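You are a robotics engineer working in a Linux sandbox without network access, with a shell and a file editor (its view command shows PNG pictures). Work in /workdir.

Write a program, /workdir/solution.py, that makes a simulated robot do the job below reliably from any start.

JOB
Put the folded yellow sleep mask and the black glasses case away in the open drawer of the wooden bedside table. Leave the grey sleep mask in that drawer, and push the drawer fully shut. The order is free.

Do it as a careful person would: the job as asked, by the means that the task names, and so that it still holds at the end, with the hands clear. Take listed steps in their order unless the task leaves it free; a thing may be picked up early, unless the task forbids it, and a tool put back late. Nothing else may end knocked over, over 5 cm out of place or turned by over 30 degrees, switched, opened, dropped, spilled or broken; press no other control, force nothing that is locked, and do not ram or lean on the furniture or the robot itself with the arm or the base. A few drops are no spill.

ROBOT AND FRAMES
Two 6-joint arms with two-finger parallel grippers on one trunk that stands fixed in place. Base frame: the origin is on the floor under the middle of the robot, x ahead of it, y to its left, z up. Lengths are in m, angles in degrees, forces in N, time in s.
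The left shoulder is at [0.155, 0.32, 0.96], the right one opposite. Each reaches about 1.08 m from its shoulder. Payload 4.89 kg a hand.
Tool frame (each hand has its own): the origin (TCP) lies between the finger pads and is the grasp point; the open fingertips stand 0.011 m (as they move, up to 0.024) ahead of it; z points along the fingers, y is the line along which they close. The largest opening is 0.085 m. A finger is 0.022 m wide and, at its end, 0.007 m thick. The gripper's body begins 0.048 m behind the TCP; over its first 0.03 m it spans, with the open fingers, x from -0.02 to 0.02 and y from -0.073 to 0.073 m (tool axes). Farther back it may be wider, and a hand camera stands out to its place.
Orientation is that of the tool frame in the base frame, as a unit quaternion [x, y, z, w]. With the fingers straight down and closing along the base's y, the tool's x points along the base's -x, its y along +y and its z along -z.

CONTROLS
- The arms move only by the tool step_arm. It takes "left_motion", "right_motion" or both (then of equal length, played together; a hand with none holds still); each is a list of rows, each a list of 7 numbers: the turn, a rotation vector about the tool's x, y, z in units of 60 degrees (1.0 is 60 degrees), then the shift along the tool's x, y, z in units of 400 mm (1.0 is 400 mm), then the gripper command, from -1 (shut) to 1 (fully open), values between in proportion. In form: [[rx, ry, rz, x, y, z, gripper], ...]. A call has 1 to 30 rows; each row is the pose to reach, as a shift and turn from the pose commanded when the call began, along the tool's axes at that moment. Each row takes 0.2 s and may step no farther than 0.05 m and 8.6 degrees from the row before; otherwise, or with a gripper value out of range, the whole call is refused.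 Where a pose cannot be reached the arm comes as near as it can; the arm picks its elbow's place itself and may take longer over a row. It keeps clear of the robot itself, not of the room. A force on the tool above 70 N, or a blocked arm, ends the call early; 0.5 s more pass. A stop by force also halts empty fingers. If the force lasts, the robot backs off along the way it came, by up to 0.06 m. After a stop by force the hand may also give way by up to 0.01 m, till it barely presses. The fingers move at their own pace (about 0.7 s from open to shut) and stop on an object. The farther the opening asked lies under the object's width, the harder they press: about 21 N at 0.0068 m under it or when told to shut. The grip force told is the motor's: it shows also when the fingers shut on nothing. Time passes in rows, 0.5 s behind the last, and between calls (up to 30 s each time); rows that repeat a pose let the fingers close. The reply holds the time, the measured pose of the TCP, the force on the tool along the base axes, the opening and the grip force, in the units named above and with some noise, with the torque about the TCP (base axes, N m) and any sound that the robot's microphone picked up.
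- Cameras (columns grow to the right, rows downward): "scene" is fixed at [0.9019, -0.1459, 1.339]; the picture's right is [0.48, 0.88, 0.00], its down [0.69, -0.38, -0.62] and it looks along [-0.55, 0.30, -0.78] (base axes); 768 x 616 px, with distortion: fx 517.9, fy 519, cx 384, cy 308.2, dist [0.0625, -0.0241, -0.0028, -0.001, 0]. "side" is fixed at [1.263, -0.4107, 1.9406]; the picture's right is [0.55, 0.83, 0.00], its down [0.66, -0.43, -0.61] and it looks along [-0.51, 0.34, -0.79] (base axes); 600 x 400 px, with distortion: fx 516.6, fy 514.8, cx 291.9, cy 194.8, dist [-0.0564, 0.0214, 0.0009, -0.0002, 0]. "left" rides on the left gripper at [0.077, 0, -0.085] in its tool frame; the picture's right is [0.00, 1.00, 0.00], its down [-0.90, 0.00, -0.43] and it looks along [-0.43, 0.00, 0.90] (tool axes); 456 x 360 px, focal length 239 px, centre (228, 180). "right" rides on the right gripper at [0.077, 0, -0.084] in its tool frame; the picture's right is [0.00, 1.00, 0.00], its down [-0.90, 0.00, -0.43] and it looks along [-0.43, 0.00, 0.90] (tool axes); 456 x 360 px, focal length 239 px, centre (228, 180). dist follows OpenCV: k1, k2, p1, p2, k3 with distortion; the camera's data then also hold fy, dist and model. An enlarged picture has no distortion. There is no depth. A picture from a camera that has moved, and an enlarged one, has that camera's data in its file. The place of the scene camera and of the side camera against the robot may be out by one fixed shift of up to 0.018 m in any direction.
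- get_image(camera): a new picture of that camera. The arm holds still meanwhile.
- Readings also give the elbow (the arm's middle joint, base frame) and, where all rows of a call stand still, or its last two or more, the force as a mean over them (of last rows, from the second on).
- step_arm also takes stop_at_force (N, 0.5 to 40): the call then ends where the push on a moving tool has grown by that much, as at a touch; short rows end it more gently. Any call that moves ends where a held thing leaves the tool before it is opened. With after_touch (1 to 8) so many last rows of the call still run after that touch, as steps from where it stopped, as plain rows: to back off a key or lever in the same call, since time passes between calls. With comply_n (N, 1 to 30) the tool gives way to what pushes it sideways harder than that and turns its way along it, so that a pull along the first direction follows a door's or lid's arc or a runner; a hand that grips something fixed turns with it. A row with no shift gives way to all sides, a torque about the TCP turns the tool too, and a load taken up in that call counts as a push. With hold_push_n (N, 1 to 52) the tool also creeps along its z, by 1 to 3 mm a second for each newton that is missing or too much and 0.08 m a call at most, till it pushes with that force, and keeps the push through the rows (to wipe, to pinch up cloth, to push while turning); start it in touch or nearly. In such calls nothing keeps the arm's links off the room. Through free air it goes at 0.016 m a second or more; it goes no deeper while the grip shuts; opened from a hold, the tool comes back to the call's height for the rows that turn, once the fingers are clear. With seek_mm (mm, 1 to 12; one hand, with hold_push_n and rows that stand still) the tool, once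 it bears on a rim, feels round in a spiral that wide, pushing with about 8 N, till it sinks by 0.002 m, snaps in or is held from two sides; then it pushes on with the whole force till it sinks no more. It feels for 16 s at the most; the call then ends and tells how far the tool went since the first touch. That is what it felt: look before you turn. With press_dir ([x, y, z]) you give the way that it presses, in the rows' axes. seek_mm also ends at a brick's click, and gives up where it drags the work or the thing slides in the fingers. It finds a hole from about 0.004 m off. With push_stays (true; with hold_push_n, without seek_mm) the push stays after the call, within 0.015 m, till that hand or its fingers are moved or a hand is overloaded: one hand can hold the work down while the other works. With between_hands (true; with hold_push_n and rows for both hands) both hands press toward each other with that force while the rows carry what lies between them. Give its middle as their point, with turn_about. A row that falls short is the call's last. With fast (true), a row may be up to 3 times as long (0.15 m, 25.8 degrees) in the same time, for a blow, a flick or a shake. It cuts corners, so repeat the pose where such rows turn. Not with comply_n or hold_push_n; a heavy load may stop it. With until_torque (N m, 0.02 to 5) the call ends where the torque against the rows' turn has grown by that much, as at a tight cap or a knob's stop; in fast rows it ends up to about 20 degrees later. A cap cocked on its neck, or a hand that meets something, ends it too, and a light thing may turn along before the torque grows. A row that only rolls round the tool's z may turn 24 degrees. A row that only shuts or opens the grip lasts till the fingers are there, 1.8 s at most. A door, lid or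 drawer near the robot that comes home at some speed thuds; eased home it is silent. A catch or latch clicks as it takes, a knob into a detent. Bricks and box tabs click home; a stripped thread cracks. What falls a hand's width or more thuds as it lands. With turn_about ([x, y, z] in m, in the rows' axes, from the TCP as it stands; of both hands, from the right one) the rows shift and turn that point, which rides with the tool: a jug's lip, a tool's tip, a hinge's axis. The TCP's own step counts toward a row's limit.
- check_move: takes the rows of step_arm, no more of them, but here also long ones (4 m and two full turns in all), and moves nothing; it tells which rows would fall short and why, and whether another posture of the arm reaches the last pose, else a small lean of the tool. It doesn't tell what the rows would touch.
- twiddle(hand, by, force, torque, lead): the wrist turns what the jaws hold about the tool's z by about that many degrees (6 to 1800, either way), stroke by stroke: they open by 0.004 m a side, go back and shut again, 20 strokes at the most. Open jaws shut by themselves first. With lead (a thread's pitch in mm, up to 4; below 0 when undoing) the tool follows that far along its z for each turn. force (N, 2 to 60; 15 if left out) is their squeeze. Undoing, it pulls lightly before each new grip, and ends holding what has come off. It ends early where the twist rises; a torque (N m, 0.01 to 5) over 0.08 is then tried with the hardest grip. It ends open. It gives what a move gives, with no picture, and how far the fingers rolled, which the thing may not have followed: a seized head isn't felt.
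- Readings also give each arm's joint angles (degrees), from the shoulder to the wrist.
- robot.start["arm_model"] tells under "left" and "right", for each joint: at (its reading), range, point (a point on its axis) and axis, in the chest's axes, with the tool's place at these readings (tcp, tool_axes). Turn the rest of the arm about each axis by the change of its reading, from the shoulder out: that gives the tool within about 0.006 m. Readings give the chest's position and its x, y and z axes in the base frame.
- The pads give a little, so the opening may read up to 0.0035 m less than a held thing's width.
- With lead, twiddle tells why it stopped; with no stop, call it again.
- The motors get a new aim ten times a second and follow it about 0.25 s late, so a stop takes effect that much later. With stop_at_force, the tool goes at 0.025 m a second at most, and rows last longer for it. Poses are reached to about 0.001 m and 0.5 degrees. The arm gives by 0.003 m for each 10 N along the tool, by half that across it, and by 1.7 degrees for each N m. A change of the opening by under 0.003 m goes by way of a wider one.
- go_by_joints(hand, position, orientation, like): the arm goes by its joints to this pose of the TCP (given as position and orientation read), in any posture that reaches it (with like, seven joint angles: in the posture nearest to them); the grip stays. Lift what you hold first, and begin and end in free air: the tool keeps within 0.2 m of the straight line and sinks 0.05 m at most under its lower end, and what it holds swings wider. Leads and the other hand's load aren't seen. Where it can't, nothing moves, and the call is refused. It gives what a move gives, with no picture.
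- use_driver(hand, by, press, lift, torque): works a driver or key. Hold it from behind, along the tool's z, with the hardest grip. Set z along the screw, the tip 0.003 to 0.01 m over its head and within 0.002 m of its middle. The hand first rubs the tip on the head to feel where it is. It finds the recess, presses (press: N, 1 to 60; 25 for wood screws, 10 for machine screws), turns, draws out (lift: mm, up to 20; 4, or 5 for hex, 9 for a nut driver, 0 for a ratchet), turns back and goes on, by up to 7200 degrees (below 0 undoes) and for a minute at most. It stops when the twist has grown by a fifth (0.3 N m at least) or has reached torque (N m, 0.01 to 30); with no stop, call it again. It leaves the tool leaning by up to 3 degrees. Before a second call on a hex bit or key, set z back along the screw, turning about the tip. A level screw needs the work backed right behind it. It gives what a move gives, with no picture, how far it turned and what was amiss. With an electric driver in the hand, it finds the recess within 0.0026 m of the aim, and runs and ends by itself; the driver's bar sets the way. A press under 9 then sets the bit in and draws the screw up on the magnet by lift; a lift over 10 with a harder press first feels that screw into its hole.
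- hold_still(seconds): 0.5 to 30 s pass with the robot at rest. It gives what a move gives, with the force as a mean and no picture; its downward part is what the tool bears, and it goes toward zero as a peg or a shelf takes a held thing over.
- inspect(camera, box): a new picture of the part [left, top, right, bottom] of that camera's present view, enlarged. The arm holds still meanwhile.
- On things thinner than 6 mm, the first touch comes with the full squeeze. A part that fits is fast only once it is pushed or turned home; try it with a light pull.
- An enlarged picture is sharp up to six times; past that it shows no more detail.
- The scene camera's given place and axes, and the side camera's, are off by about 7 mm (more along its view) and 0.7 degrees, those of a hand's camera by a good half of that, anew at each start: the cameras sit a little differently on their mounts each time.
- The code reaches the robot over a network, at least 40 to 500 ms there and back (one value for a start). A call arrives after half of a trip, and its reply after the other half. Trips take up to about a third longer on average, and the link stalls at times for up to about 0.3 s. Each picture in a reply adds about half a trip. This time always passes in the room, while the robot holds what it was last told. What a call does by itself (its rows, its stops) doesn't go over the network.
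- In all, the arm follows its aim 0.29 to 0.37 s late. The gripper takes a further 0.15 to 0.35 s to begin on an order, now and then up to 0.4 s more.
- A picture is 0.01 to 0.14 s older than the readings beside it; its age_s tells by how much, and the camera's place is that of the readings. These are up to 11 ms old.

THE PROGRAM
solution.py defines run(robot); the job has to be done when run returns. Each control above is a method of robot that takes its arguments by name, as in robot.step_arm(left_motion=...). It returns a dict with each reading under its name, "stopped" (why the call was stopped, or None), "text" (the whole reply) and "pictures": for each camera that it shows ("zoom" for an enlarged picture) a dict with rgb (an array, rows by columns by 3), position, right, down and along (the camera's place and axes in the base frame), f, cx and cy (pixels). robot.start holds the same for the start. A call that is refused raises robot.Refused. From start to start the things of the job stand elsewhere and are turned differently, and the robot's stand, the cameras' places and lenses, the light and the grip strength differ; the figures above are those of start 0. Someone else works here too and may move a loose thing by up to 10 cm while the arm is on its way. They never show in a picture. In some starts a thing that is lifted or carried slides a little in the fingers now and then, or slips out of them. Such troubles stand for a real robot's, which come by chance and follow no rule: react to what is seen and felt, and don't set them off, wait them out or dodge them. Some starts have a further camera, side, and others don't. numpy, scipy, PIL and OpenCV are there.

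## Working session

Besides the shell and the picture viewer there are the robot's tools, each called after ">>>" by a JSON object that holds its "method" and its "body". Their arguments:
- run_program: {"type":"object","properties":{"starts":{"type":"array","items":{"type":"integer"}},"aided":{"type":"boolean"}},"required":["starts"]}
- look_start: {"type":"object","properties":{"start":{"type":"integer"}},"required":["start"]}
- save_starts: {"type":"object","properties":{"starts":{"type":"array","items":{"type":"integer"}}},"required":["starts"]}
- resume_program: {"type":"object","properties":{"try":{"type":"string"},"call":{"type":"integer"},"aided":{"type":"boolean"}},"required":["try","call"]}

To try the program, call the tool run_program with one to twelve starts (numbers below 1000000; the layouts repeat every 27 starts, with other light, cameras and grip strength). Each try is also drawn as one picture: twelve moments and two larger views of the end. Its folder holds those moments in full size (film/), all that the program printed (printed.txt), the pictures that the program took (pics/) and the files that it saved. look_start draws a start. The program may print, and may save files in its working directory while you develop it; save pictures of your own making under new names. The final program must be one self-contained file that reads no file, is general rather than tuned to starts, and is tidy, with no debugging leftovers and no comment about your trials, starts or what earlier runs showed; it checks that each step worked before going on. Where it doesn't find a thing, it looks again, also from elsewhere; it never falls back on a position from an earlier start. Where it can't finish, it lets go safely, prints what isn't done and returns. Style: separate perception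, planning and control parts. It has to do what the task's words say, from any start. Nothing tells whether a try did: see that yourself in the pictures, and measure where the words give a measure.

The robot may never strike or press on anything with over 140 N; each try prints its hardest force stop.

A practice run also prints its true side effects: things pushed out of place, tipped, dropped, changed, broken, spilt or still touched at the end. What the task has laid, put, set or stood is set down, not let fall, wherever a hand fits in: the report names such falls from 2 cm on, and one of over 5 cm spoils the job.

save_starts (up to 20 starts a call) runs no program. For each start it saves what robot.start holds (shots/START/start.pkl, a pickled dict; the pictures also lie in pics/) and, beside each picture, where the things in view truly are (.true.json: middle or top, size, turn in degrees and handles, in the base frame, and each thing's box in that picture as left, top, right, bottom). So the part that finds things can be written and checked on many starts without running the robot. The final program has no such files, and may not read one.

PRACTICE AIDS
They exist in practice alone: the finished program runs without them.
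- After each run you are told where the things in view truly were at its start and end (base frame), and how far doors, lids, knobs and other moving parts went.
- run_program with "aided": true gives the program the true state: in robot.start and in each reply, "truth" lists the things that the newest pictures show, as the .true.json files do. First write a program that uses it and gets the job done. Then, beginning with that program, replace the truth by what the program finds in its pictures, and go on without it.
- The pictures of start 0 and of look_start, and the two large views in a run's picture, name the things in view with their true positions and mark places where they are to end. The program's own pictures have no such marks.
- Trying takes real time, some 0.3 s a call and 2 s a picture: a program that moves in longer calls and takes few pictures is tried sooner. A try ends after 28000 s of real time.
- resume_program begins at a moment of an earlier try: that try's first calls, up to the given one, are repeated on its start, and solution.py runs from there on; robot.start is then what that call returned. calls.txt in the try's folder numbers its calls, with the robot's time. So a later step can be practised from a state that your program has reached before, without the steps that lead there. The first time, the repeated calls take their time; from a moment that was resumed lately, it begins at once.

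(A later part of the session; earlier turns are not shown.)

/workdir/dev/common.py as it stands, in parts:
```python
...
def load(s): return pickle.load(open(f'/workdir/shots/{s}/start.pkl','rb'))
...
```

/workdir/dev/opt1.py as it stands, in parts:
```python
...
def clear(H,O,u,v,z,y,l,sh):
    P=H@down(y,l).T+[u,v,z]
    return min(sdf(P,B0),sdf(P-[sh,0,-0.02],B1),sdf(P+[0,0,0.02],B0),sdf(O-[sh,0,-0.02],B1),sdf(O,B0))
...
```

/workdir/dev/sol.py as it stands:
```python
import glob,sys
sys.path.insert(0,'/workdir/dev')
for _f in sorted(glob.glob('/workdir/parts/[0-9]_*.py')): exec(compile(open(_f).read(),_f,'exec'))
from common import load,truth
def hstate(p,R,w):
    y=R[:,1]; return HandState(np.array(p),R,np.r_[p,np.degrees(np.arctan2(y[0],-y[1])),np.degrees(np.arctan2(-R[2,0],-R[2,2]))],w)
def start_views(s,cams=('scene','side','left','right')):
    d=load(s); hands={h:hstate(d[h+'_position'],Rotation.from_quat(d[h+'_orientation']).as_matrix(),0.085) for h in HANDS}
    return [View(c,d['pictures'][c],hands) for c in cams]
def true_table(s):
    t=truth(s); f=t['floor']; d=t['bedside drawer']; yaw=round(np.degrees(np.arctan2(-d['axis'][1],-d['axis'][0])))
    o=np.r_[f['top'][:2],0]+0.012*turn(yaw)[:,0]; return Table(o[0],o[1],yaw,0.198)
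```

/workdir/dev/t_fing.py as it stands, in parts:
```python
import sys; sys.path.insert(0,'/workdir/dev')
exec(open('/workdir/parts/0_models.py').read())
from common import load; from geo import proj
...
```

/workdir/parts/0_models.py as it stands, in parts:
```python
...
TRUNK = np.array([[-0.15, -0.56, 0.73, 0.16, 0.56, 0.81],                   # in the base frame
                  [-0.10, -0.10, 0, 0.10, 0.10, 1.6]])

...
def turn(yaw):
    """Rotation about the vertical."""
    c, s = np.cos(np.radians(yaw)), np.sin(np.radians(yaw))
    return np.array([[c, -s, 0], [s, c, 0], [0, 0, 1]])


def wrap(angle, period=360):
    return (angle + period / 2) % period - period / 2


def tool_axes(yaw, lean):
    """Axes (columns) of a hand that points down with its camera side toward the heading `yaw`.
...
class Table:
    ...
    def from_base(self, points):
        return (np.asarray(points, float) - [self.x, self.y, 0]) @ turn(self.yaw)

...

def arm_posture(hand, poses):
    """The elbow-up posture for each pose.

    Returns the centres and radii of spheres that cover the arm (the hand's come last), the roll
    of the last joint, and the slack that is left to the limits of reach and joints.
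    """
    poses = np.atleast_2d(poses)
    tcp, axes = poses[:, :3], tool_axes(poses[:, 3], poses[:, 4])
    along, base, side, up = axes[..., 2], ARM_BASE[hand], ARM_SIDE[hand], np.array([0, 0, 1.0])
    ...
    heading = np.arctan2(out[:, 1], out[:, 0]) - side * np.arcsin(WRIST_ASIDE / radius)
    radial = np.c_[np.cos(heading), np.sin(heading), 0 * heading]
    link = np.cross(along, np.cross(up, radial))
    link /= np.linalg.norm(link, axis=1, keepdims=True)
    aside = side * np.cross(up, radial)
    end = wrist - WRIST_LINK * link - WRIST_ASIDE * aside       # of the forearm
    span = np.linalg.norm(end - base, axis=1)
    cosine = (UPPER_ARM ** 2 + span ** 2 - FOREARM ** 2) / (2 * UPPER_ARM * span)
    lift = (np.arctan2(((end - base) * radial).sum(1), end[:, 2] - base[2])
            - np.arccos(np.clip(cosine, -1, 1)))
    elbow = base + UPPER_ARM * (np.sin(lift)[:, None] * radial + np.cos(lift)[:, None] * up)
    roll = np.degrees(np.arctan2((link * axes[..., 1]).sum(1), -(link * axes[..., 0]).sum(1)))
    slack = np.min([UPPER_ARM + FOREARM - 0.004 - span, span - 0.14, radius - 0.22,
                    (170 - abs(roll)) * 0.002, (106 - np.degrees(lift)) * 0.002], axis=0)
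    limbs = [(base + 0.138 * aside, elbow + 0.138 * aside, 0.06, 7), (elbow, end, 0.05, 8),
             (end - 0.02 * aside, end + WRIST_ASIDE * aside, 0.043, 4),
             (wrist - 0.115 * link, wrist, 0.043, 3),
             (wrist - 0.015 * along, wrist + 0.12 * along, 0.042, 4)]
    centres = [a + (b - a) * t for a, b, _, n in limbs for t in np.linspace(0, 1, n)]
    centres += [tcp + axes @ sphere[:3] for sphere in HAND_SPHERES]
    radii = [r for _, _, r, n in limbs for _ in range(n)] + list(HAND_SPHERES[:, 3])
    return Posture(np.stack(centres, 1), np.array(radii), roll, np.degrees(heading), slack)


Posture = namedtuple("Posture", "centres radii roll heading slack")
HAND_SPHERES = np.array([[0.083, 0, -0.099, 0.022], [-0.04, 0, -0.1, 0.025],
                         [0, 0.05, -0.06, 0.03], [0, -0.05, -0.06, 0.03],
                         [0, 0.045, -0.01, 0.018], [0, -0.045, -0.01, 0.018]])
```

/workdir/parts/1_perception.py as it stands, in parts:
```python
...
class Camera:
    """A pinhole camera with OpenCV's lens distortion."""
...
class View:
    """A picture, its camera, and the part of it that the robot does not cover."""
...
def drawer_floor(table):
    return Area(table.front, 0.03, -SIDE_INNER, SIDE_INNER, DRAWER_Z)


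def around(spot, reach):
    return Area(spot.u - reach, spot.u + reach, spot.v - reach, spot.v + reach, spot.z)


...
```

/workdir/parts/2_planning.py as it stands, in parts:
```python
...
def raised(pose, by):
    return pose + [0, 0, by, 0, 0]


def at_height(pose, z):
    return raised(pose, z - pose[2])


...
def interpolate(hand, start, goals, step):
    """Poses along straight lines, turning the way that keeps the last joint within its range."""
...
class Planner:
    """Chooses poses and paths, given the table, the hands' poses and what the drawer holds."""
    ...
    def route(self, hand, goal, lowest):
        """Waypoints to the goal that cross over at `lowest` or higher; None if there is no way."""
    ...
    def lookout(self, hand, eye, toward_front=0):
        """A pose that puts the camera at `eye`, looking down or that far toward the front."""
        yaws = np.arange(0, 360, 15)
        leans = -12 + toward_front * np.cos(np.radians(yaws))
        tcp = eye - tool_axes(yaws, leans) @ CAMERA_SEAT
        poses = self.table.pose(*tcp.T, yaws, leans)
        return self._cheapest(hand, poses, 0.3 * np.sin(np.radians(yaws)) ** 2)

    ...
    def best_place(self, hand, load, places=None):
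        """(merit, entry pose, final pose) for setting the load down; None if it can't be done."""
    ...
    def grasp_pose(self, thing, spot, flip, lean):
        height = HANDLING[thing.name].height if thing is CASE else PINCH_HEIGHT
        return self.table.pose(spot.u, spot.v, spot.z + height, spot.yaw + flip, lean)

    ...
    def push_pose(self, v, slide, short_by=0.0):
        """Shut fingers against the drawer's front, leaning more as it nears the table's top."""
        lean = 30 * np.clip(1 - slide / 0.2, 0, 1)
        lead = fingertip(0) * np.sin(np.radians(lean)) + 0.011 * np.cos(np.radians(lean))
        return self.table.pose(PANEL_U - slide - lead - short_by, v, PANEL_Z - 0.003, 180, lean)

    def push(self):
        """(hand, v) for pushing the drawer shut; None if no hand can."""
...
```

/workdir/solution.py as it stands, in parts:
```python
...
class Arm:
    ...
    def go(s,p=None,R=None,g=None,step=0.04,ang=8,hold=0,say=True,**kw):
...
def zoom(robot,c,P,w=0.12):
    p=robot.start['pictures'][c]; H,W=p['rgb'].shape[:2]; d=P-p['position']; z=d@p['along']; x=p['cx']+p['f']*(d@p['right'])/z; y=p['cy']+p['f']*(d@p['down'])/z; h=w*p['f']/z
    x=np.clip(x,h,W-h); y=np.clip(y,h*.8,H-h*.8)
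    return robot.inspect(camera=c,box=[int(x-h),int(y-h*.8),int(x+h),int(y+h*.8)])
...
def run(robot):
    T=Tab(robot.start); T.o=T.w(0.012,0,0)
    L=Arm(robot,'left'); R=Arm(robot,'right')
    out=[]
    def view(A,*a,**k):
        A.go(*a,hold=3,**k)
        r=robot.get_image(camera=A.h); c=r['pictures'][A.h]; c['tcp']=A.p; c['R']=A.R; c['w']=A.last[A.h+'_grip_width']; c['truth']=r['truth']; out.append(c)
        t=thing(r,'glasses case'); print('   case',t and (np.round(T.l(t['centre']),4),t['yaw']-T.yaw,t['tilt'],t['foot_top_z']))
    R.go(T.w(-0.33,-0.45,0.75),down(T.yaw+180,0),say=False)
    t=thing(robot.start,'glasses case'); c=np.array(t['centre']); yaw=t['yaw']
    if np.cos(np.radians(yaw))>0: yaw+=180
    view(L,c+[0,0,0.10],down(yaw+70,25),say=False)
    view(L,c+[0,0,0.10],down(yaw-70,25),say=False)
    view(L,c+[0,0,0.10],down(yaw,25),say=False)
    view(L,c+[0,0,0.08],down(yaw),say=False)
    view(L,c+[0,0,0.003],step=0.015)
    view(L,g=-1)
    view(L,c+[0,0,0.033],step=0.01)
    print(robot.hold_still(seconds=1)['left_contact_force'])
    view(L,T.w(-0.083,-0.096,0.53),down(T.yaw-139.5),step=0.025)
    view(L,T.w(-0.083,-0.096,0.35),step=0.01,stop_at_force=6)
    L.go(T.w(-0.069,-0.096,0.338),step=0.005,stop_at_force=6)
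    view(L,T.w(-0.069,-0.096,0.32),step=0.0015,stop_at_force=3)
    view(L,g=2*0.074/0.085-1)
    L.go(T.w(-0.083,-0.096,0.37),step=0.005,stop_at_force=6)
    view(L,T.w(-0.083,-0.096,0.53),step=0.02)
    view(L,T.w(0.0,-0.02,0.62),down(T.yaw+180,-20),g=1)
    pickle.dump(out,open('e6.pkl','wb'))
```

```bash
cd /workdir/parts; python3 - <<'E'
s=open('0_models.py').read()
s=s.replace("(wrist - 0.015 * along, wrist + 0.12 * along, 0.042, 4)]","(wrist - 0.015 * along, wrist + 0.02 * along, 0.042, 2)]")
a=s.index('\n\nPosture = '); tail=s[a:]; s=s[:a]
s=s.replace('def arm_posture(','''Posture = namedtuple("Posture", "centres radii roll heading slack")
HAND_SPHERES = np.array([[0, 0, -0.175, 0.044], [0, 0, -0.125, 0.044],     # centre and radius
                         [0.083, 0, -0.099, 0.022], [-0.04, 0, -0.1, 0.025],
                         [0, 0.05, -0.06, 0.03], [0, -0.05, -0.06, 0.03],
                         [0, 0.045, -0.01, 0.018], [0, -0.045, -0.01, 0.018]])


def arm_posture(''')
s=s.replace('''    lift = (np.arctan2(((end - base) * radial).sum(1), end[:, 2] - base[2])
            - np.arccos(np.clip(cosine, -1, 1)))
''','''    outward = ((end - base) * radial).sum(1)
    lift = np.arctan2(outward, end[:, 2] - base[2]) - np.arccos(np.clip(cosine, -1, 1))
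''').replace("span - 0.14, radius - 0.22,","outward - 0.14,")
open('0_models.py','w').write(s+'\n')
E
cd ../dev; timeout 550 python3 t_plan.py "range(27)" | cut -c1-210
```

```text
--- 0 table 0.484 0.337 45 case [0.233 0.182] -168.0
left rest [  0.533  -0.503   0.88  170.      0.   ] look [-180.  -24.] grasp [-168.    0.] [0.07] routes 3 3 place 0.0138 [  -0.065   -0.09     0.334 -144.       0.   ] entry -0.085 [0.033]
left rest [  0.533  -0.503   0.88  170.      0.   ] look [-180.  -24.] grasp [158.  -8.] [0.01] routes 3 3 place 0.0373 [ -0.098  -0.025   0.339 136.     -8.   ] entry -0.098 [0.035]
('left', -0.12) 5.5s
--- 1 table 0.484 0.266 45 case [ 0.14  -0.151] -206.0
left rest [  0.417  -0.55    0.88  160.      0.   ] look [-180.  -24.] grasp [154.   0.] [0.07] routes 3 3 place 0.0138 [  -0.065   -0.09     0.334 -144.       0.   ] entry -0.085 [0.034]
left rest [  0.417  -0.55    0.88  160.      0.   ] look [-180.  -24.] grasp [158. -15.] [0.003] routes 3 3 place 0.0388 [ -0.098  -0.025   0.339 136.    -15.   ] entry -0.098 [0.031]
('left', -0.06) 12.8s
--- 2 table 0.519 0.302 45 case [0.19  0.051] -182.0
left rest [  0.533  -0.503   0.88  170.      0.   ] look [-180.  -24.] grasp [178.   0.] [0.07] routes 3 3 place 0.0138 [  -0.065   -0.09     0.334 -144.       0.   ] entry -0.085 [0.034]
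left rest [  0.533  -0.503   0.88  170.      0.   ] look [-180.  -24.] grasp [158.  -8.] [0.008] routes 3 3 place 0.0373 [ -0.098  -0.025   0.339 136.     -8.   ] entry -0.098 [0.037]
('left', -0.06) 8.5s
--- 3 table 0.484 0.337 45 case [ 0.264 -0.028] 76.0
left rest [  0.533  -0.503   0.88  170.      0.   ] look [-180.  -24.] grasp [76.  0.] [0.068] routes 3 3 place 0.0138 [  -0.065   -0.09     0.334 -144.       0.   ] entry -0.085 [0.033]
left rest [  0.533  -0.503   0.88  170.      0.   ] look [-180.  -24.] grasp [158.  -8.] [0.01] routes 3 3 place 0.0373 [ -0.098  -0.025   0.339 136.     -8.   ] entry -0.098 [0.035]
('left', -0.12) 5.2s
--- 4 table 0.555 0.196 45 case [ 0.075 -0.074] -112.0
left rest [  0.511  -0.584   0.88  160.      0.   ] look [-180.  -24.] grasp [68.  0.] [0.07] routes 3 3 place 0.0138 [  -0.065   -0.09     0.334 -144.       0.   ] entry -0.085 [0.032]
right rest [  0.19    0.777   0.88  250.      0.   ] look [135.    -20.485] grasp [-22.   0.] [0.03] routes 3 3 place 0.0363 [ -0.092  -0.025   0.339 -48.      0.   ] entry -0.092 [0.008]
('right', -0.12) 2.4s
--- 5 table 0.484 0.337 45 case [ 0.143 -0.04 ] -168.0
left rest [  0.533  -0.503   0.88  170.      0.   ] look [-180.  -24.] grasp [-168.    0.] [0.07] routes 3 3 place 0.0138 [  -0.065   -0.09     0.334 -144.       0.   ] entry -0.085 [0.033]
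left rest [  0.533  -0.503   0.88  170.      0.   ] look [-180.  -24.] grasp [158.  -8.] [0.01] routes 3 3 place 0.0373 [ -0.098  -0.025   0.339 136.     -8.   ] entry -0.098 [0.035]
('left', -0.12) 5.2s
--- 6 table 0.682 0.096 0 case [ 0.2   -0.106] -123.0
right rest [  0.511   0.584   0.88  200.      0.   ] look [150.    -22.392] grasp [ 57. -15.] [0.017] routes 3 3 place 0.0078 [ -0.08   -0.095   0.334 -40.    -15.   ] entry -0.085 [0.023]
right rest [  0.511   0.584   0.88  200.      0.   ] look [0. 0.] grasp [-22.   0.] [0.015] routes 3 3 place 0.0327 [  -0.078   -0.02     0.339 -132.       0.   ] entry -0.085 [0.02]
('right', -0.12) 1.7s
--- 7 table 0.484 0.337 45 case [0.216 0.171] -57.0
left rest [  0.533  -0.503   0.88  170.      0.   ] look [-180.  -24.] grasp [123.   0.] [0.07] routes 3 3 place 0.0138 [  -0.065   -0.09     0.334 -144.       0.   ] entry -0.085 [0.033]
left rest [  0.533  -0.503   0.88  170.      0.   ] look [-180.  -24.] grasp [158.  -8.] [0.01] routes 3 3 place 0.0373 [ -0.098  -0.025   0.339 136.     -8.   ] entry -0.098 [0.035]
('left', -0.12) 5.4s
--- 8 table 0.484 0.266 45 case [0.198 0.093] 26.0
left rest [  0.511  -0.584   0.88  160.      0.   ] look [-180.  -24.] grasp [-154.    0.] [0.07] routes 3 3 place 0.0138 [  -0.065   -0.09     0.334 -144.       0.   ] entry -0.085 [0.034]
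left rest [  0.511  -0.584   0.88  160.      0.   ] look [-180.  -24.] grasp [158. -15.] [0.003] routes 3 3 place 0.0388 [ -0.098  -0.025   0.339 136.    -15.   ] entry -0.098 [0.031]
('left', -0.06) 13.1s
--- 9 table 0.555 0.266 45 case [ 0.281 -0.108] -224.0
left rest [  0.434  -0.486   0.88  170.      0.   ] look [-180.  -24.] grasp [136.   0.] [0.056] routes 3 3 place 0.0138 [  -0.065   -0.09     0.334 -144.       0.   ] entry -0.085 [0.034]
left rest [  0.434  -0.486   0.88  170.      0.   ] look [-180.  -24.] grasp [-22.   0.] [0.] routes 3 3 place 0.0358 [ -0.095  -0.025   0.339 -44.      0.   ] entry -0.096 [0.008]
('left', -0.06) 3.9s
--- 10 table 0.484 0.337 45 case [0.091 0.106] -217.0
left rest [  0.533  -0.503   0.88  170.      0.   ] look [-180.  -24.] grasp [143.   0.] [0.07] routes 3 3 place 0.0138 [  -0.065   -0.09     0.334 -144.       0.   ] entry -0.085 [0.033]
left rest [  0.533  -0.503   0.88  170.      0.   ] look [-180.  -24.] grasp [158.  -8.] [0.01] routes 3 3 place 0.0373 [ -0.098  -0.025   0.339 136.     -8.   ] entry -0.098 [0.035]
('left', -0.12) 5.4s
--- 11 table 0.484 0.337 45 case [0.062 0.013] 118.0
left rest [  0.533  -0.503   0.88  170.      0.   ] look [-180.  -24.] grasp [118.   0.] [0.07] routes 3 3 place 0.0138 [  -0.065   -0.09     0.334 -144.       0.   ] entry -0.085 [0.033]
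left rest [  0.533  -0.503   0.88  170.      0.   ] look [-180.  -24.] grasp [158.  -8.] [0.01] routes 3 3 place 0.0373 [ -0.098  -0.025   0.339 136.     -8.   ] entry -0.098 [0.035]
('left', -0.12) 5.3s
--- 12 table 0.414 0.337 45 case [0.223 0.011] 121.0
left rest [  0.533  -0.503   0.88  170.      0.   ] look [-180.  -24.] grasp [121.   0.] [0.07] routes 3 3 place 0.0138 [  -0.065   -0.09     0.334 -144.       0.   ] entry -0.085 [0.028]
left rest [  0.533  -0.503   0.88  170.      0.   ] look [-180.  -24.] grasp [158. -15.] [0.005] routes 3 3 place 0.0388 [ -0.098  -0.025   0.339 136.    -15.   ] entry -0.098 [0.031]
('left', -0.12) 7.4s
--- 13 table 0.484 0.267 45 case [0.232 0.168] -61.0
left rest [  0.417  -0.55    0.88  160.      0.   ] look [-180.  -24.] grasp [119.   0.] [0.07] routes 3 3 place 0.0138 [  -0.065   -0.09     0.334 -144.       0.   ] entry -0.085 [0.034]
left rest [  0.417  -0.55    0.88  160.      0.   ] look [-180.  -24.] grasp [158. -15.] [0.003] routes 3 3 place 0.0388 [ -0.098  -0.025   0.339 136.    -15.   ] entry -0.098 [0.031]
('left', -0.06) 13.2s
--- 14 table 0.484 0.266 45 case [0.105 0.074] 95.0
left rest [  0.511  -0.584   0.88  160.      0.   ] look [-180.  -24.] grasp [95.  0.] [0.07] routes 3 3 place 0.0138 [  -0.065   -0.09     0.334 -144.       0.   ] entry -0.085 [0.034]
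left rest [  0.511  -0.584   0.88  160.      0.   ] look [-180.  -24.] grasp [158. -15.] [0.003] routes 3 3 place 0.0388 [ -0.098  -0.025   0.339 136.    -15.   ] entry -0.098 [0.031]
('left', -0.06) 12.9s
--- 15 table 0.484 0.196 45 case [0.102 0.032] 31.0
left rest [  0.476  -0.66    0.88  150.      0.   ] look [-180.  -24.] grasp [31.  0.] [0.07] routes 3 3 place 0.0138 [  -0.065   -0.09     0.334 -144.       0.   ] entry -0.085 [0.034]
right rest [  0.126   0.794   0.88  260.      0.   ] look [150.    -22.392] grasp [158.  -8.] [0.07] routes 3 3 place 0.0267 [ -0.092  -0.035   0.339 120.     -8.   ] entry -0.092 [0.006]
('right', -0.12) 6.0s
--- 16 table 0.484 0.337 45 case [0.103 0.076] 57.0
left rest [  0.533  -0.503   0.88  170.      0.   ] look [-180.  -24.] grasp [57.  0.] [0.07] routes 3 3 place 0.0138 [  -0.065   -0.09     0.334 -144.       0.   ] entry -0.085 [0.033]
left rest [  0.533  -0.503   0.88  170.      0.   ] look [-180.  -24.] grasp [158.  -8.] [0.01] routes 3 3 place 0.0373 [ -0.098  -0.025   0.339 136.     -8.   ] entry -0.098 [0.035]
('left', -0.12) 5.4s
--- 17 table 0.484 0.267 45 case [0.123 0.158] -128.0
left rest [  0.511  -0.584   0.88  160.      0.   ] look [-180.  -24.] grasp [-128.    0.] [0.07] routes 3 3 place 0.0138 [  -0.065   -0.09     0.334 -144.       0.   ] entry -0.085 [0.034]
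left rest [  0.511  -0.584   0.88  160.      0.   ] look [-180.  -24.] grasp [158. -15.] [0.003] routes 3 3 place 0.0388 [ -0.098  -0.025   0.339 136.    -15.   ] entry -0.098 [0.031]
('left', -0.06) 13.3s
--- 18 table 0.484 0.337 45 case [ 0.11  -0.016] -93.0
left rest [  0.533  -0.503   0.88  170.      0.   ] look [-180.  -24.] grasp [87.  0.] [0.07] routes 3 3 place 0.0138 [  -0.065   -0.09     0.334 -144.       0.   ] entry -0.085 [0.033]
left rest [  0.533  -0.503   0.88  170.      0.   ] look [-180.  -24.] grasp [158.  -8.] [0.01] routes 3 3 place 0.0373 [ -0.098  -0.025   0.339 136.     -8.   ] entry -0.098 [0.035]
('left', -0.12) 5.2s
--- 19 table 0.555 0.266 45 case [ 0.164 -0.032] -114.0
left rest [  0.434  -0.486   0.88  170.      0.   ] look [-180.  -24.] grasp [66.  0.] [0.07] routes 3 3 place 0.0138 [  -0.065   -0.09     0.334 -144.       0.   ] entry -0.085 [0.034]
left rest [  0.434  -0.486   0.88  170.      0.   ] look [-180.  -24.] grasp [-22.   0.] [0.] routes 3 3 place 0.0358 [ -0.095  -0.025   0.339 -44.      0.   ] entry -0.096 [0.008]
('left', -0.06) 4.2s
--- 20 table 0.484 0.266 45 case [0.093 0.116] -145.0
left rest [  0.417  -0.55    0.88  160.      0.   ] look [-180.  -24.] grasp [-145.    0.] [0.07] routes 3 3 place 0.0138 [  -0.065   -0.09     0.334 -144.       0.   ] entry -0.085 [0.034]
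left rest [  0.417  -0.55    0.88  160.      0.   ] look [-180.  -24.] grasp [158. -15.] [0.003] routes 3 3 place 0.0388 [ -0.098  -0.025   0.339 136.    -15.   ] entry -0.098 [0.031]
('left', -0.06) 13.1s
--- 21 table 0.781 -0.504 0 case [0.168 0.022] 49.0
right rest [  0.3     0.004   0.88  120.      0.   ] look [-180.  -24.] grasp [-131.    0.] [0.002] routes 3 3 place 0.0138 [  -0.066   -0.09     0.334 -144.       0.   ] entry -0.085 [0.027]
right rest [  0.3     0.004   0.88  120.      0.   ] look [-180.  -24.] grasp [-22.   0.] [0.061] routes 3 3 place 0.0363 [ -0.092  -0.025   0.339 -48.      0.   ] entry -0.092 [0.032]
('right', -0.06) 1.8s
--- 22 table 0.484 0.337 45 case [ 0.228 -0.132] -45.0
left rest [  0.533  -0.503   0.88  170.      0.   ] look [-180.  -24.] grasp [135.   0.] [0.07] routes 3 3 place 0.0138 [  -0.065   -0.09     0.334 -144.       0.   ] entry -0.085 [0.033]
left rest [  0.533  -0.503   0.88  170.      0.   ] look [-180.  -24.] grasp [158.  -8.] [0.01] routes 3 3 place 0.0373 [ -0.098  -0.025   0.339 136.     -8.   ] entry -0.098 [0.035]
('left', -0.12) 5.1s
--- 23 table 0.484 0.337 45 case [0.283 0.108] -178.0
left rest [  0.533  -0.503   0.88  170.      0.   ] look [-180.  -24.] grasp [-178.    0.] [0.062] routes 3 3 place 0.0138 [  -0.065   -0.09     0.334 -144.       0.   ] entry -0.085 [0.033]
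left rest [  0.533  -0.503   0.88  170.      0.   ] look [-180.  -24.] grasp [158.  -8.] [0.01] routes 3 3 place 0.0373 [ -0.098  -0.025   0.339 136.     -8.   ] entry -0.098 [0.035]
('left', -0.12) 5.3s
--- 24 table 0.484 0.337 45 case [0.078 0.028] -56.0
left rest [  0.533  -0.503   0.88  170.      0.   ] look [-180.  -24.] grasp [124.   0.] [0.07] routes 3 3 place 0.0138 [  -0.065   -0.09     0.334 -144.       0.   ] entry -0.085 [0.033]
left rest [  0.533  -0.503   0.88  170.      0.   ] look [-180.  -24.] grasp [158.  -8.] [0.01] routes 3 3 place 0.0373 [ -0.098  -0.025   0.339 136.     -8.   ] entry -0.098 [0.035]
('left', -0.12) 5.6s
--- 25 table 0.484 0.337 45 case [ 0.258 -0.119] -174.0
left rest [  0.533  -0.503   0.88  170.      0.   ] look [-180.  -24.] grasp [-174.    0.] [0.068] routes 3 3 place 0.0138 [  -0.065   -0.09     0.334 -144.       0.   ] entry -0.085 [0.033]
left rest [  0.533  -0.503   0.88  170.      0.   ] look [-180.  -24.] grasp [158.  -8.] [0.01] routes 3 3 place 0.0373 [ -0.098  -0.025   0.339 136.     -8.   ] entry -0.098 [0.035]
('left', -0.12) 5.6s
--- 26 table 0.484 0.337 45 case [0.076 0.145] -121.0
left rest [  0.533  -0.503   0.88  170.      0.   ] look [-180.  -24.] grasp [59.  0.] [0.048] routes 3 3 place 0.0138 [  -0.065   -0.09     0.334 -144.       0.   ] entry -0.085 [0.033]
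left rest [  0.533  -0.503   0.88  170.      0.   ] look [-180.  -24.] grasp [158.  -8.] [0.01] routes 3 3 place 0.0373 [ -0.098  -0.025   0.339 136.     -8.   ] entry -0.098 [0.035]
('left', -0.12) 5.7s
```

```bash
cd /workdir/parts; python3 - <<'E'
s=open('0_models.py').read()
s=s.replace("""                  [-0.10, -0.10, 0, 0.10, 0.10, 1.6]])""","""                  [-0.09, -0.09, 0, 0.09, 0.09, 0.75],
                  [-0.15, -0.04, 0, 0.04, 0.04, 1.6]])""")
open('0_models.py','w').write(s)
E
cd ../dev; timeout 550 python3 t_plan.py "[0,1,2,4,6,9,12,15,21]" | cut -c1-210
```

```text
--- 0 table 0.484 0.337 45 case [0.233 0.182] -168.0
left rest [  0.533  -0.503   0.88  170.      0.   ] look [-180.  -24.] grasp [-168.    0.] [0.07] routes 3 3 place 0.0138 [  -0.065   -0.09     0.334 -144.       0.   ] entry -0.085 [0.033]
left rest [  0.533  -0.503   0.88  170.      0.   ] look [-180.  -24.] grasp [158.   0.] [0.063] routes 3 3 place 0.0325 [ -0.086  -0.025   0.339 124.      0.   ] entry -0.086 [0.029]
('left', -0.12) 2.8s
--- 1 table 0.484 0.266 45 case [ 0.14  -0.151] -206.0
left rest [  0.417  -0.55    0.88  160.      0.   ] look [-180.  -24.] grasp [154.   0.] [0.07] routes 3 3 place 0.0138 [  -0.065   -0.09     0.334 -144.       0.   ] entry -0.085 [0.034]
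left rest [  0.417  -0.55    0.88  160.      0.   ] look [-180.  -24.] grasp [158.   0.] [0.052] routes 3 3 place 0.0325 [ -0.086  -0.025   0.339 124.      0.   ] entry -0.086 [0.032]
('left', -0.06) 3.0s
--- 2 table 0.519 0.302 45 case [0.19  0.051] -182.0
left rest [  0.533  -0.503   0.88  170.      0.   ] look [-180.  -24.] grasp [178.   0.] [0.07] routes 3 3 place 0.0138 [  -0.065   -0.09     0.334 -144.       0.   ] entry -0.085 [0.034]
left rest [  0.533  -0.503   0.88  170.      0.   ] look [-180.  -24.] grasp [158.   0.] [0.054] routes 3 3 place 0.0325 [ -0.086  -0.025   0.339 124.      0.   ] entry -0.086 [0.033]
('left', -0.06) 3.1s
--- 4 table 0.555 0.196 45 case [ 0.075 -0.074] -112.0
left rest [  0.511  -0.584   0.88  160.      0.   ] look [-180.  -24.] grasp [68.  0.] [0.07] routes 3 3 place 0.0138 [  -0.065   -0.09     0.334 -144.       0.   ] entry -0.085 [0.032]
right rest [  0.19    0.777   0.88  250.      0.   ] look [30.    -1.608] grasp [158.   0.] [0.07] routes 3 3 place 0.0325 [ -0.086  -0.025   0.339 124.      0.   ] entry -0.086 [0.026]
('right', -0.06) 2.9s
--- 6 table 0.682 0.096 0 case [ 0.2   -0.106] -123.0
right rest [  0.511   0.584   0.88  200.      0.   ] look [150.    -22.392] grasp [ 57. -15.] [0.017] routes 3 3 place 0.0078 [ -0.08   -0.095   0.334 -40.    -15.   ] entry -0.085 [0.023]
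right rest [  0.511   0.584   0.88  200.      0.   ] look [0. 0.] grasp [-22.   0.] [0.015] routes 3 3 place 0.0327 [  -0.078   -0.02     0.339 -132.       0.   ] entry -0.085 [0.02]
('right', -0.06) 2.4s
--- 9 table 0.555 0.266 45 case [ 0.281 -0.108] -224.0
left rest [  0.434  -0.486   0.88  170.      0.   ] look [-180.  -24.] grasp [136.   0.] [0.056] routes 3 3 place 0.0138 [  -0.065   -0.09     0.334 -144.       0.   ] entry -0.085 [0.034]
left rest [  0.434  -0.486   0.88  170.      0.   ] look [-180.  -24.] grasp [158.   0.] [0.041] routes 3 3 place 0.0325 [ -0.086  -0.025   0.339 124.      0.   ] entry -0.086 [0.035]
('left', -0.06) 2.1s
--- 12 table 0.414 0.337 45 case [0.223 0.011] 121.0
left rest [  0.533  -0.503   0.88  170.      0.   ] look [-180.  -24.] grasp [121.   0.] [0.07] routes 3 3 place 0.0138 [  -0.065   -0.09     0.334 -144.       0.   ] entry -0.085 [0.028]
left rest [  0.533  -0.503   0.88  170.      0.   ] look [-180.  -24.] grasp [158.   0.] [0.065] routes 3 3 place 0.0325 [ -0.086  -0.025   0.339 124.      0.   ] entry -0.086 [0.021]
('left', -0.12) 2.3s
--- 15 table 0.484 0.196 45 case [0.102 0.032] 31.0
left rest [  0.476  -0.66    0.88  150.      0.   ] look [-180.  -24.] grasp [31.  0.] [0.07] routes 3 3 place 0.0138 [  -0.065   -0.09     0.334 -144.       0.   ] entry -0.085 [0.034]
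right rest [  0.126   0.794   0.88  260.      0.   ] look [150.    -22.392] grasp [158.   0.] [0.07] routes 3 3 place 0.0325 [ -0.086  -0.025   0.339 124.      0.   ] entry -0.086 [0.03]
('right', -0.06) 3.5s
--- 21 table 0.781 -0.504 0 case [0.168 0.022] 49.0
right rest [  0.224  -0.031   0.88  110.      0.   ] look [-180.  -24.] grasp [-131.    0.] [0.002] routes 3 3 place 0.0138 [  -0.066   -0.09     0.334 -144.       0.   ] entry -0.085 [0.027]
right rest [  0.224  -0.031   0.88  110.      0.   ] look [-180.  -24.] grasp [-22.   0.] [0.061] routes 3 3 place 0.0363 [ -0.092  -0.025   0.339 -48.      0.   ] entry -0.092 [0.032]
('right', -0.06) 1.9s
```

```bash
cd /workdir/parts; cat > 3_control.py <<'E'

# ======================================================================================
# Control
# ======================================================================================

class Setback(Exception):
    """A step did not work; it is worth another try."""


class Slipped(Setback):
    """The thing is no longer between the fingers."""


class Stuck(Exception):
    """The job cannot be finished."""


class Arm:
    """One arm with its gripper."""

    def __init__(self, robot, hand):
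        self.robot, self.hand = robot, hand
        self._read(robot.start)
        self.aim = FULL_OPEN        # the opening that is asked for
        self.load = None
        self.correction = np.zeros(6)       # of its camera's seat

    def _read(self, reply):
        position = np.array(reply[f"{self.hand}_position"])
        axes = Rotation.from_quat(reply[f"{self.hand}_orientation"]).as_matrix()
        angles = np.degrees(np.arctan2([axes[0, 1], -axes[2, 0]], [-axes[1, 1], -axes[2, 2]]))
        self.pose, self.opening = np.r_[position, angles], reply[f"{self.hand}_grip_width"]
        self.state = HandState(position, axes, self.pose, np.clip(self.opening, 0, FULL_OPEN))

    def _step(self, motions, openings, **options):
        """Play rows; returns why they were stopped, if they were."""
        grips = np.broadcast_to(2 * np.array(openings) / FULL_OPEN - 1, len(motions))
        reply = self.robot.step_arm(**{f"{self.hand}_motion": np.c_[motions, grips].tolist()}, **options)
        self._read(reply)
        if self.load and (self.opening < 0.003 or "left the tool" in (reply["stopped"] or "")):
            name, self.load = self.load.thing.name, None
            raise Slipped(f"the {name} slipped out of the fingers")
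        return reply["stopped"]

    def move(self, goals, step=0.04, stop_at=None):
        """Go through the poses in straight lines; returns whether a touch ended the move."""
        path = interpolate(self.hand, self.pose, goals, step)
        position, axes = self.state.position, self.state.axes
        options = {"stop_at_force": stop_at} if stop_at else {}
        for part in np.array_split(np.vstack([path, path[-1], path[-1]]), (len(path) + 1) // 22 + 1):
            turns = tool_axes(part[:, 3], part[:, 4])
            rows = np.c_[Rotation.from_matrix(axes.T @ turns).as_rotvec(degrees=True) / 60,
                         (part[:, :3] - position) @ axes / 0.4]
            stopped = self._step(rows, self.aim, **options)
            if stopped and stop_at:
                return True
            if stopped:
                raise Setback(f"the {self.hand} arm was stopped: {stopped}")
            position, axes = part[-1, :3], turns[-1]
        if np.linalg.norm(self.pose[:3] - position) > 0.008 or abs(wrap(self.pose - path[-1])[3:]).max() > 4:
            raise Setback(f"the {self.hand} arm fell short of its aim")
        return False

    def set_opening(self, opening, rows=6):
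        """Open or shut the fingers evenly over so many rows."""
        ramp_ = np.r_[np.linspace(self.state.opening, opening, rows + 1)[1:], [opening] * 3]
        self.aim = opening
        self._step(np.zeros((len(ramp_), 6)), ramp_)

    def pinch(self):
        """Shut the fingers while their tips slide lightly over the support."""
        openings = np.r_[[FULL_OPEN] * 3, np.linspace(0.95 * FULL_OPEN, 0, 20), [0] * 4]
        self.aim = 0
        self._step(np.zeros((len(openings), 6)), openings, hold_push_n=4)


class Job:
    """Carries out the steps and checks each of them."""

    ATTEMPTS = 6
    SURE = 0.5      # least score at which a thing counts as found

    def __init__(self, robot):
        self.robot = robot
        self.arms = {hand: Arm(robot, hand) for hand in HANDS}
        self.working = None         # the arm for which the other has made way
        self.table = None
        self.contents = {}          # name: (thing, spot) of what was last seen in the drawer
        self.drawer_seen_by = None  # the arm whose look into the drawer still holds
        self.shut = False

    @property
    def planner(self):
        return Planner(self.table, {hand: arm.pose for hand, arm in self.arms.items()}, self.contents)

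    # ---- Looking -----------------------------------------------------------------------

    def view(self, camera):
        picture = self.robot.get_image(camera=camera)["pictures"][camera]
        correction = self.arms[camera].correction if camera in HANDS else np.zeros(6)
        return View(camera, picture, {hand: arm.state for hand, arm in self.arms.items()}, correction)

    def all_views(self):
        return [self.view(camera) for camera in self.robot.start["pictures"]]

    def survey(self):
        """Find the table; if it is not plain to see, draw the hands up and back and look again."""
        for _ in range(3):
            self.table, score = find_table(self.all_views())
            if score > 0.6:
                return
            for hand, arm in self.arms.items():
                inward = ARM_BASE[hand][:2] - arm.pose[:2]
                inward *= max(0, 1 - 0.4 / np.linalg.norm(inward)) / 2
                arm.move([arm.pose + [*inward, 0.1, 0, 0]])
        self.table = None
        raise Stuck("the bedside table was not found")

    def look_from(self, arm, eye, toward_front=0):
        pose = self.planner.lookout(arm.hand, np.array(eye), toward_front)
        if pose is None:
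            return None
        self.travel(arm, pose)
        if arm.aim != FULL_OPEN:
            arm.set_opening(FULL_OPEN, 3)
        return self.view(arm.hand)

    def look_into_drawer(self, arm):
        """Measure the table and note what lies in the drawer."""
        self.take_turn(arm)
        for eye in ((0.01, 0, 0.76), (0.0, -0.06, 0.72), (0.0, 0.06, 0.80), (-0.05, 0, 0.85)):
            view = self.look_from(arm, eye, 12)
            fit = view and (measure_table(view, self.table) or measure_table(view, find_table([view])[0]))
            if fit:
                break
        else:
            raise Setback("the drawer could not be measured")
        self.table, arm.correction = fit
        view.camera = Camera(view.picture, arm.correction)
        self.contents = {}
        for thing in (CASE, YELLOW_MASK, GREY_MASK):
            score, spot = find_thing(thing, view, self.table, drawer_floor(self.table))
            if score > self.SURE:
                self.contents[thing.name] = thing, spot
        self.drawer_seen_by = arm

    def search(self, thing):
        """Where the thing lies, or None once it is seen in the drawer."""
        def best_in(views):
            matches = [(*find_thing(thing, view, self.table, area), view)
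                       for view in views for area in (TABLE_TOP, BED)]
            sure = [(score + 0.3 * bool(view.hand), spot) for score, spot, view in matches
                    if score > self.SURE]
            return max(sure)[1] if sure else None

        spot = best_in(self.all_views())
        if spot:
            return spot
        for arm in sorted(self.arms.values(), key=lambda arm: arm is not self.working):
            self.look_into_drawer(arm)
            if thing.name in self.contents:
                return None
            for eye in ((0.18, 0, 0.85), (-0.3, -0.42, 0.85), (0.0, -0.45, 0.85), (-0.55, -0.5, 0.85)):
                view = self.look_from(arm, eye)
                spot = view and best_in([view])
                if spot:
                    return spot
        raise Setback(f"the {thing.name} was not found")

    def look_again(self, arm, thing, spot):
        """The thing's spot as this hand's camera sees it now."""
        view = self.view(arm.hand)
        score, seen = find_thing(thing, view, self.table, around(spot, 0.12))
        if score < self.SURE - 0.1:
            raise Setback(f"the {thing.name} is not where it was")
        if thing is CASE and seen.z != BED_Z:
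            seen = measure_case(view, self.table, seen)
        period = 180 if thing is CASE else 360
        return seen._replace(yaw=spot.yaw + wrap(seen.yaw - spot.yaw, period))

    # ---- Moving ------------------------------------------------------------------------

    def travel(self, arm, goal):
        lowest, step = (CARRY_Z, 0.025) if arm.load else (TRAVEL_Z, 0.04)
        waypoints = self.planner.route(arm.hand, goal, lowest)
        if waypoints is None:
            raise Setback(f"there is no free way for the {arm.hand} arm")
        arm.move(waypoints, step)

    def take_turn(self, arm):
        """Have the other arm make way for this one."""
        if arm is self.working:
            return
        other = self.arms[HANDS[1 - HANDS.index(arm.hand)]]
        rest = self.planner.rest(other.hand)
        if rest is None:
            raise Setback(f"the {other.hand} arm cannot make way")
        self.travel(other, rest)
        self.working = arm

    # ---- Putting things away -----------------------------------------------------------

    def line_up(self, arm, thing, spot):
        """Bring the open hand down around the thing, following it if it is moved meanwhile."""
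        grasp, heights = None, []
        for _ in range(12):
            if not heights:
                grasp, heights = self.planner.grasp(thing, spot, [arm.hand]), [0.09, 0.04, 0]
                if grasp is None:
                    raise Setback(f"the {thing.name} is out of the {arm.hand} hand's reach")
                flip = wrap(grasp.pose[3] - self.table.yaw - spot.yaw)
            pose = self.planner.grasp_pose(thing, spot, flip, grasp.load.lean)
            height, seated = heights.pop(0), True
            if height:
                self.travel(arm, raised(pose, height))
            elif thing is CASE:
                arm.move([raised(pose, 0.04)])
                seated = not arm.move([pose], 0.003, stop_at=4)
            else:
                arm.move([raised(pose, 0.04), raised(pose, 0.016)], 0.01)
                seated = arm.move([raised(pose, -0.014)], 0.002, stop_at=3)
                seated = seated and arm.pose[2] < pose[2] + 0.01
            before, spot = spot, self.look_again(arm, thing, spot)
            allowed = 0.03 if height > 0.05 else 0.008
            if (not seated or np.hypot(spot.u - before.u, spot.v - before.v) > allowed
                    or abs(spot.yaw - before.yaw) > 12):
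                arm.move([at_height(arm.pose, pose[2] + 0.09)], 0.02)
                heights = []
            elif not heights:
                return grasp._replace(pose=pose)
        raise Setback(f"the hand could not be lined up with the {thing.name}")

    def pick_up(self, arm, thing, spot):
        grasp = self.line_up(arm, thing, spot)
        if thing is CASE:
            arm.set_opening(0.05)
            arm.set_opening(0, 1)
            held = abs(arm.opening - CASE_WIDTH) < 0.008
        else:
            arm.pinch()
            held = 0.003 < arm.opening < 0.03
        if not held:
            raise Setback(f"the fingers did not get a proper hold of the {thing.name}")
        arm.load = grasp.load
        arm.move([at_height(arm.pose, max(CARRY_Z, grasp.pose[2] + 0.045))], 0.01)

    def lower_until_touch(self, arm, pose):
        """Ease the load down; returns whether it came to rest at about the pose's height."""
        if arm.move([raised(pose, 0.012)], 0.003, stop_at=3):
            return arm.pose[2] < pose[2] + 0.022
        arm.move([raised(pose, -0.004)], 0.0015, stop_at=3)
        return True

    def let_go(self, arm):
        """Open the fingers around the load and lift the hand straight up."""
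        release, arm.load = HANDLING[arm.load.thing.name].release, None
        arm.set_opening(release)
        self.rise(arm)

    def rise(self, arm):
        if arm.pose[2] < TOP_Z and arm.move([at_height(arm.pose, TOP_Z + 0.02)], 0.005, stop_at=12):
            raise Setback(f"the {arm.hand} hand caught on something while rising")
        arm.move([at_height(arm.pose, max(arm.pose[2], TRAVEL_Z))], 0.03)

    def put_in(self, arm):
        """Carry the load over the drawer, set it down inside and let go."""
        self.drawer_seen_by = None
        place = self.planner.best_place(arm.hand, arm.load)
        if place is None:
            raise Setback(f"the drawer has no room for the {arm.load.thing.name}")
        _, entry, pose = place
        self.travel(arm, at_height(entry, CARRY_Z))
        self.view(arm.hand)
        bumped = arm.move([entry, raised(pose, ENTRY_RISE)], 0.005, stop_at=5)
        if bumped or not self.lower_until_touch(arm, pose):
            arm.move([at_height(entry, arm.pose[2] + 0.005), at_height(entry, CARRY_Z)], 0.01)
            raise Setback(f"the {arm.load.thing.name} met something on its way into the drawer")
        self.view(arm.hand)
        self.let_go(arm)

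    def put_back(self, arm, pose):
        """Set the load down again where it was taken."""
        self.travel(arm, raised(pose, 0.05))
        self.lower_until_touch(arm, pose)
        self.let_go(arm)

    def stow(self, thing):
        for _ in range(self.ATTEMPTS):
            try:
                spot = None if thing.name in self.contents else self.search(thing)
                if spot is None:
                    return
                grasp = self.planner.grasp(thing, spot, HANDS)
                if grasp is None:
                    raise Setback(f"the {thing.name} is out of reach")
                arm = self.arms[grasp.hand]
                if self.drawer_seen_by is not arm:
                    self.look_into_drawer(arm)
                self.pick_up(arm, thing, spot)
                self.put_in(arm)
                self.look_into_drawer(arm)
            except Setback as setback:
                print(f"Trying again: {setback}.")
                self.recover()
        if thing.name not in self.contents:
            raise Stuck(f"the {thing.name} could not be put away")

    def recover(self):
        """Bring the working hand, empty and open, to a free height."""
        arm = self.working
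        if arm is None:
            return
        if arm.load:
            raise Stuck("holding")
        if arm.pose[2] > TOP_Z:
            arm.set_opening(FULL_OPEN)
        self.rise(arm)
        arm.set_opening(FULL_OPEN, 3)

    # ---- Shutting the drawer -----------------------------------------------------------

    def shut_drawer(self):
        plan = self.planner.push()
        if plan is None:
            raise Stuck("no hand can reach the drawer's front")
        arm, v = self.arms[plan[0]], plan[1]
        if self.drawer_seen_by is not arm:
            self.look_into_drawer(arm)
        planner, slide = self.planner, self.table.slide
        start = planner.push_pose(v, slide, 0.025)
        arm.set_opening(0, 3)
        self.travel(arm, raised(start, 0.07))
        if arm.move([start], 0.005, stop_at=5):
            raise Setback("the fingers met something in front of the drawer")
        self.drawer_seen_by = None
        blocked = arm.move([planner.push_pose(v, left) for left in np.linspace(slide, 0.02, 6)], 0.005, stop_at=20)
        blocked = blocked or arm.move([planner.push_pose(v, -0.012)], 0.0015, stop_at=10)
        short_by = self.table.from_base(planner.push_pose(v, 0)[:3])[0] - self.table.from_base(arm.pose[:3])[0]
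        print("blocked", blocked, "short by", short_by)
        away = arm.pose + [*(-0.05 * turn(self.table.yaw)[:2, 0]), 0, 0, 0]
        arm.move([away, at_height(away, 0.66)], 0.02)
        self.view(arm.hand)
        self.shut = blocked and short_by < 0.005


def run(robot):
    job = Job(robot)
    try:
        job.survey()
        for thing in (CASE, YELLOW_MASK):
            job.stow(thing)
        job.shut_drawer()
    except (Stuck, Setback) as stuck:
        print(f"Not finished: {stuck}.")
E
cat > ../dev/hooks.py <<'E'


# ---- development only: log and record ----
import pickle as _pk, time as _tm
_REC=[]; _S={}
class _Spy:
    def __init__(s,r): s._r=r; s.start=r.start; s.Refused=r.Refused; s.truth=r.start.get('truth'); s.n=0
    def __getattr__(s,k):
        f=getattr(s._r,k)
        def g(**kw):
            r=f(**kw); s.n+=1
            if k=='step_arm':
                h='left' if 'left_motion' in kw else 'right'; T=_S['job'].table; p=np.array(r[h+'_position'])
                print('   [%d] %.1f %s n=%d %s T=%s w=%.4f F=%s %s %s'%(s.n,r['time'],h[0],len(kw[h+'_motion']),{a[:4]:b for a,b in kw.items() if 'motion' not in a} or '',np.round(T.from_base(p) if T else p,4).tolist(),r[h+'_grip_width'],r[h+'_contact_force'],(r['stopped'] or '')[:70],[l for l in r['text'].split('\n') if 'heard' in l] or ''))
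            if k=='get_image': s.truth=r.get('truth')
            return r
        return g
def _tt(name,T):
    for t in _S['spy'].truth or []:
        if t['name']==name:
            p=T.from_base(t['centre']); return 'TRUE %s yaw %s tilt %s z %s'%(np.round(p,4).tolist(),'yaw' in t and round(wrap(t['yaw']-T.yaw),1),t.get('tilt'),t.get('foot_top_z',t.get('top_z')))
    return ''
_view=Job.view
def _v(self,camera):
    v=_view(self,camera); T=self.table
    _REC.append(dict(cam=camera,picture=v.picture,hands={h:tuple(a.state) for h,a in self.arms.items()},corr=self.arms[camera].correction if camera in HANDS else np.zeros(6),table=T and (T.x,T.y,T.yaw,T.slide),truth=_S['spy'].truth,caller=__import__('sys')._getframe(1).f_code.co_name,n=_S['spy'].n,load=camera in HANDS and self.arms[camera].load and self.arms[camera].load.thing.name))
    if _REC[-1]['load']: print('  in hand',len(_REC)-1,_tt(_REC[-1]['load'],T))
    return v
Job.view=_v
_ft=find_thing
def find_thing(thing,view,table,area):
    sc,sp=_ft(thing,view,table,area)
    if sc>0.3 or area not in(TABLE_TOP,BED): print('  find',len(_REC)-1,thing.name,'%.2f'%sc,sp and np.round(sp,4).tolist(),_tt(thing.name,table))
    return sc,sp
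_mc=measure_case
def measure_case(*a):
    r=_mc(*a); print('  measure_case',np.round(r,4).tolist()); return r
_mt=measure_table
def measure_table(view,rough):
    r=_mt(view,rough); tr=[(t['top'],t['yaw']) for t in _S['spy'].truth or [] if t['name']=='bedside drawer' and 'top' in t]
    print('  measure_table',len(_REC)-1,r and (np.round([r[0].x,r[0].y,r[0].yaw,r[0].slide],4).tolist(),np.round(r[1]*1e3,1).tolist(),tr and ('err',np.round((r[0].from_base(tr[0][0])[:2]+[0.012,0])*1e3,1).tolist())))
    return r
_fT=find_table
def find_table(v):
    r=_fT(v); print('  find_table',round(r[0].x,3),round(r[0].y,3),r[0].yaw,'%.2f'%r[1]); return r
_ji=Job.__init__
def _j(self,robot): _S['job']=self; self.table=None; _ji(self,robot)
Job.__init__=_j
_run=run
def run(robot):
    _S['spy']=_Spy(robot); _REC.clear(); t0=_tm.process_time()
    try: _run(_S['spy'])
    finally:
        _pk.dump(_REC,open('rec.pkl','wb')); print('cpu %.0f s'%(_tm.process_time()-t0))
E
cat > ../dev/build.sh <<'E'
#!/bin/bash
cd /workdir; cat parts/[0-9]_*.py > solution.py; [ "$1" = final ] || cat dev/hooks.py >> solution.py; python3 -m py_compile solution.py && wc -l solution.py
E
chmod +x ../dev/build.sh; ../dev/build.sh
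```

```text
1227 solution.py
```

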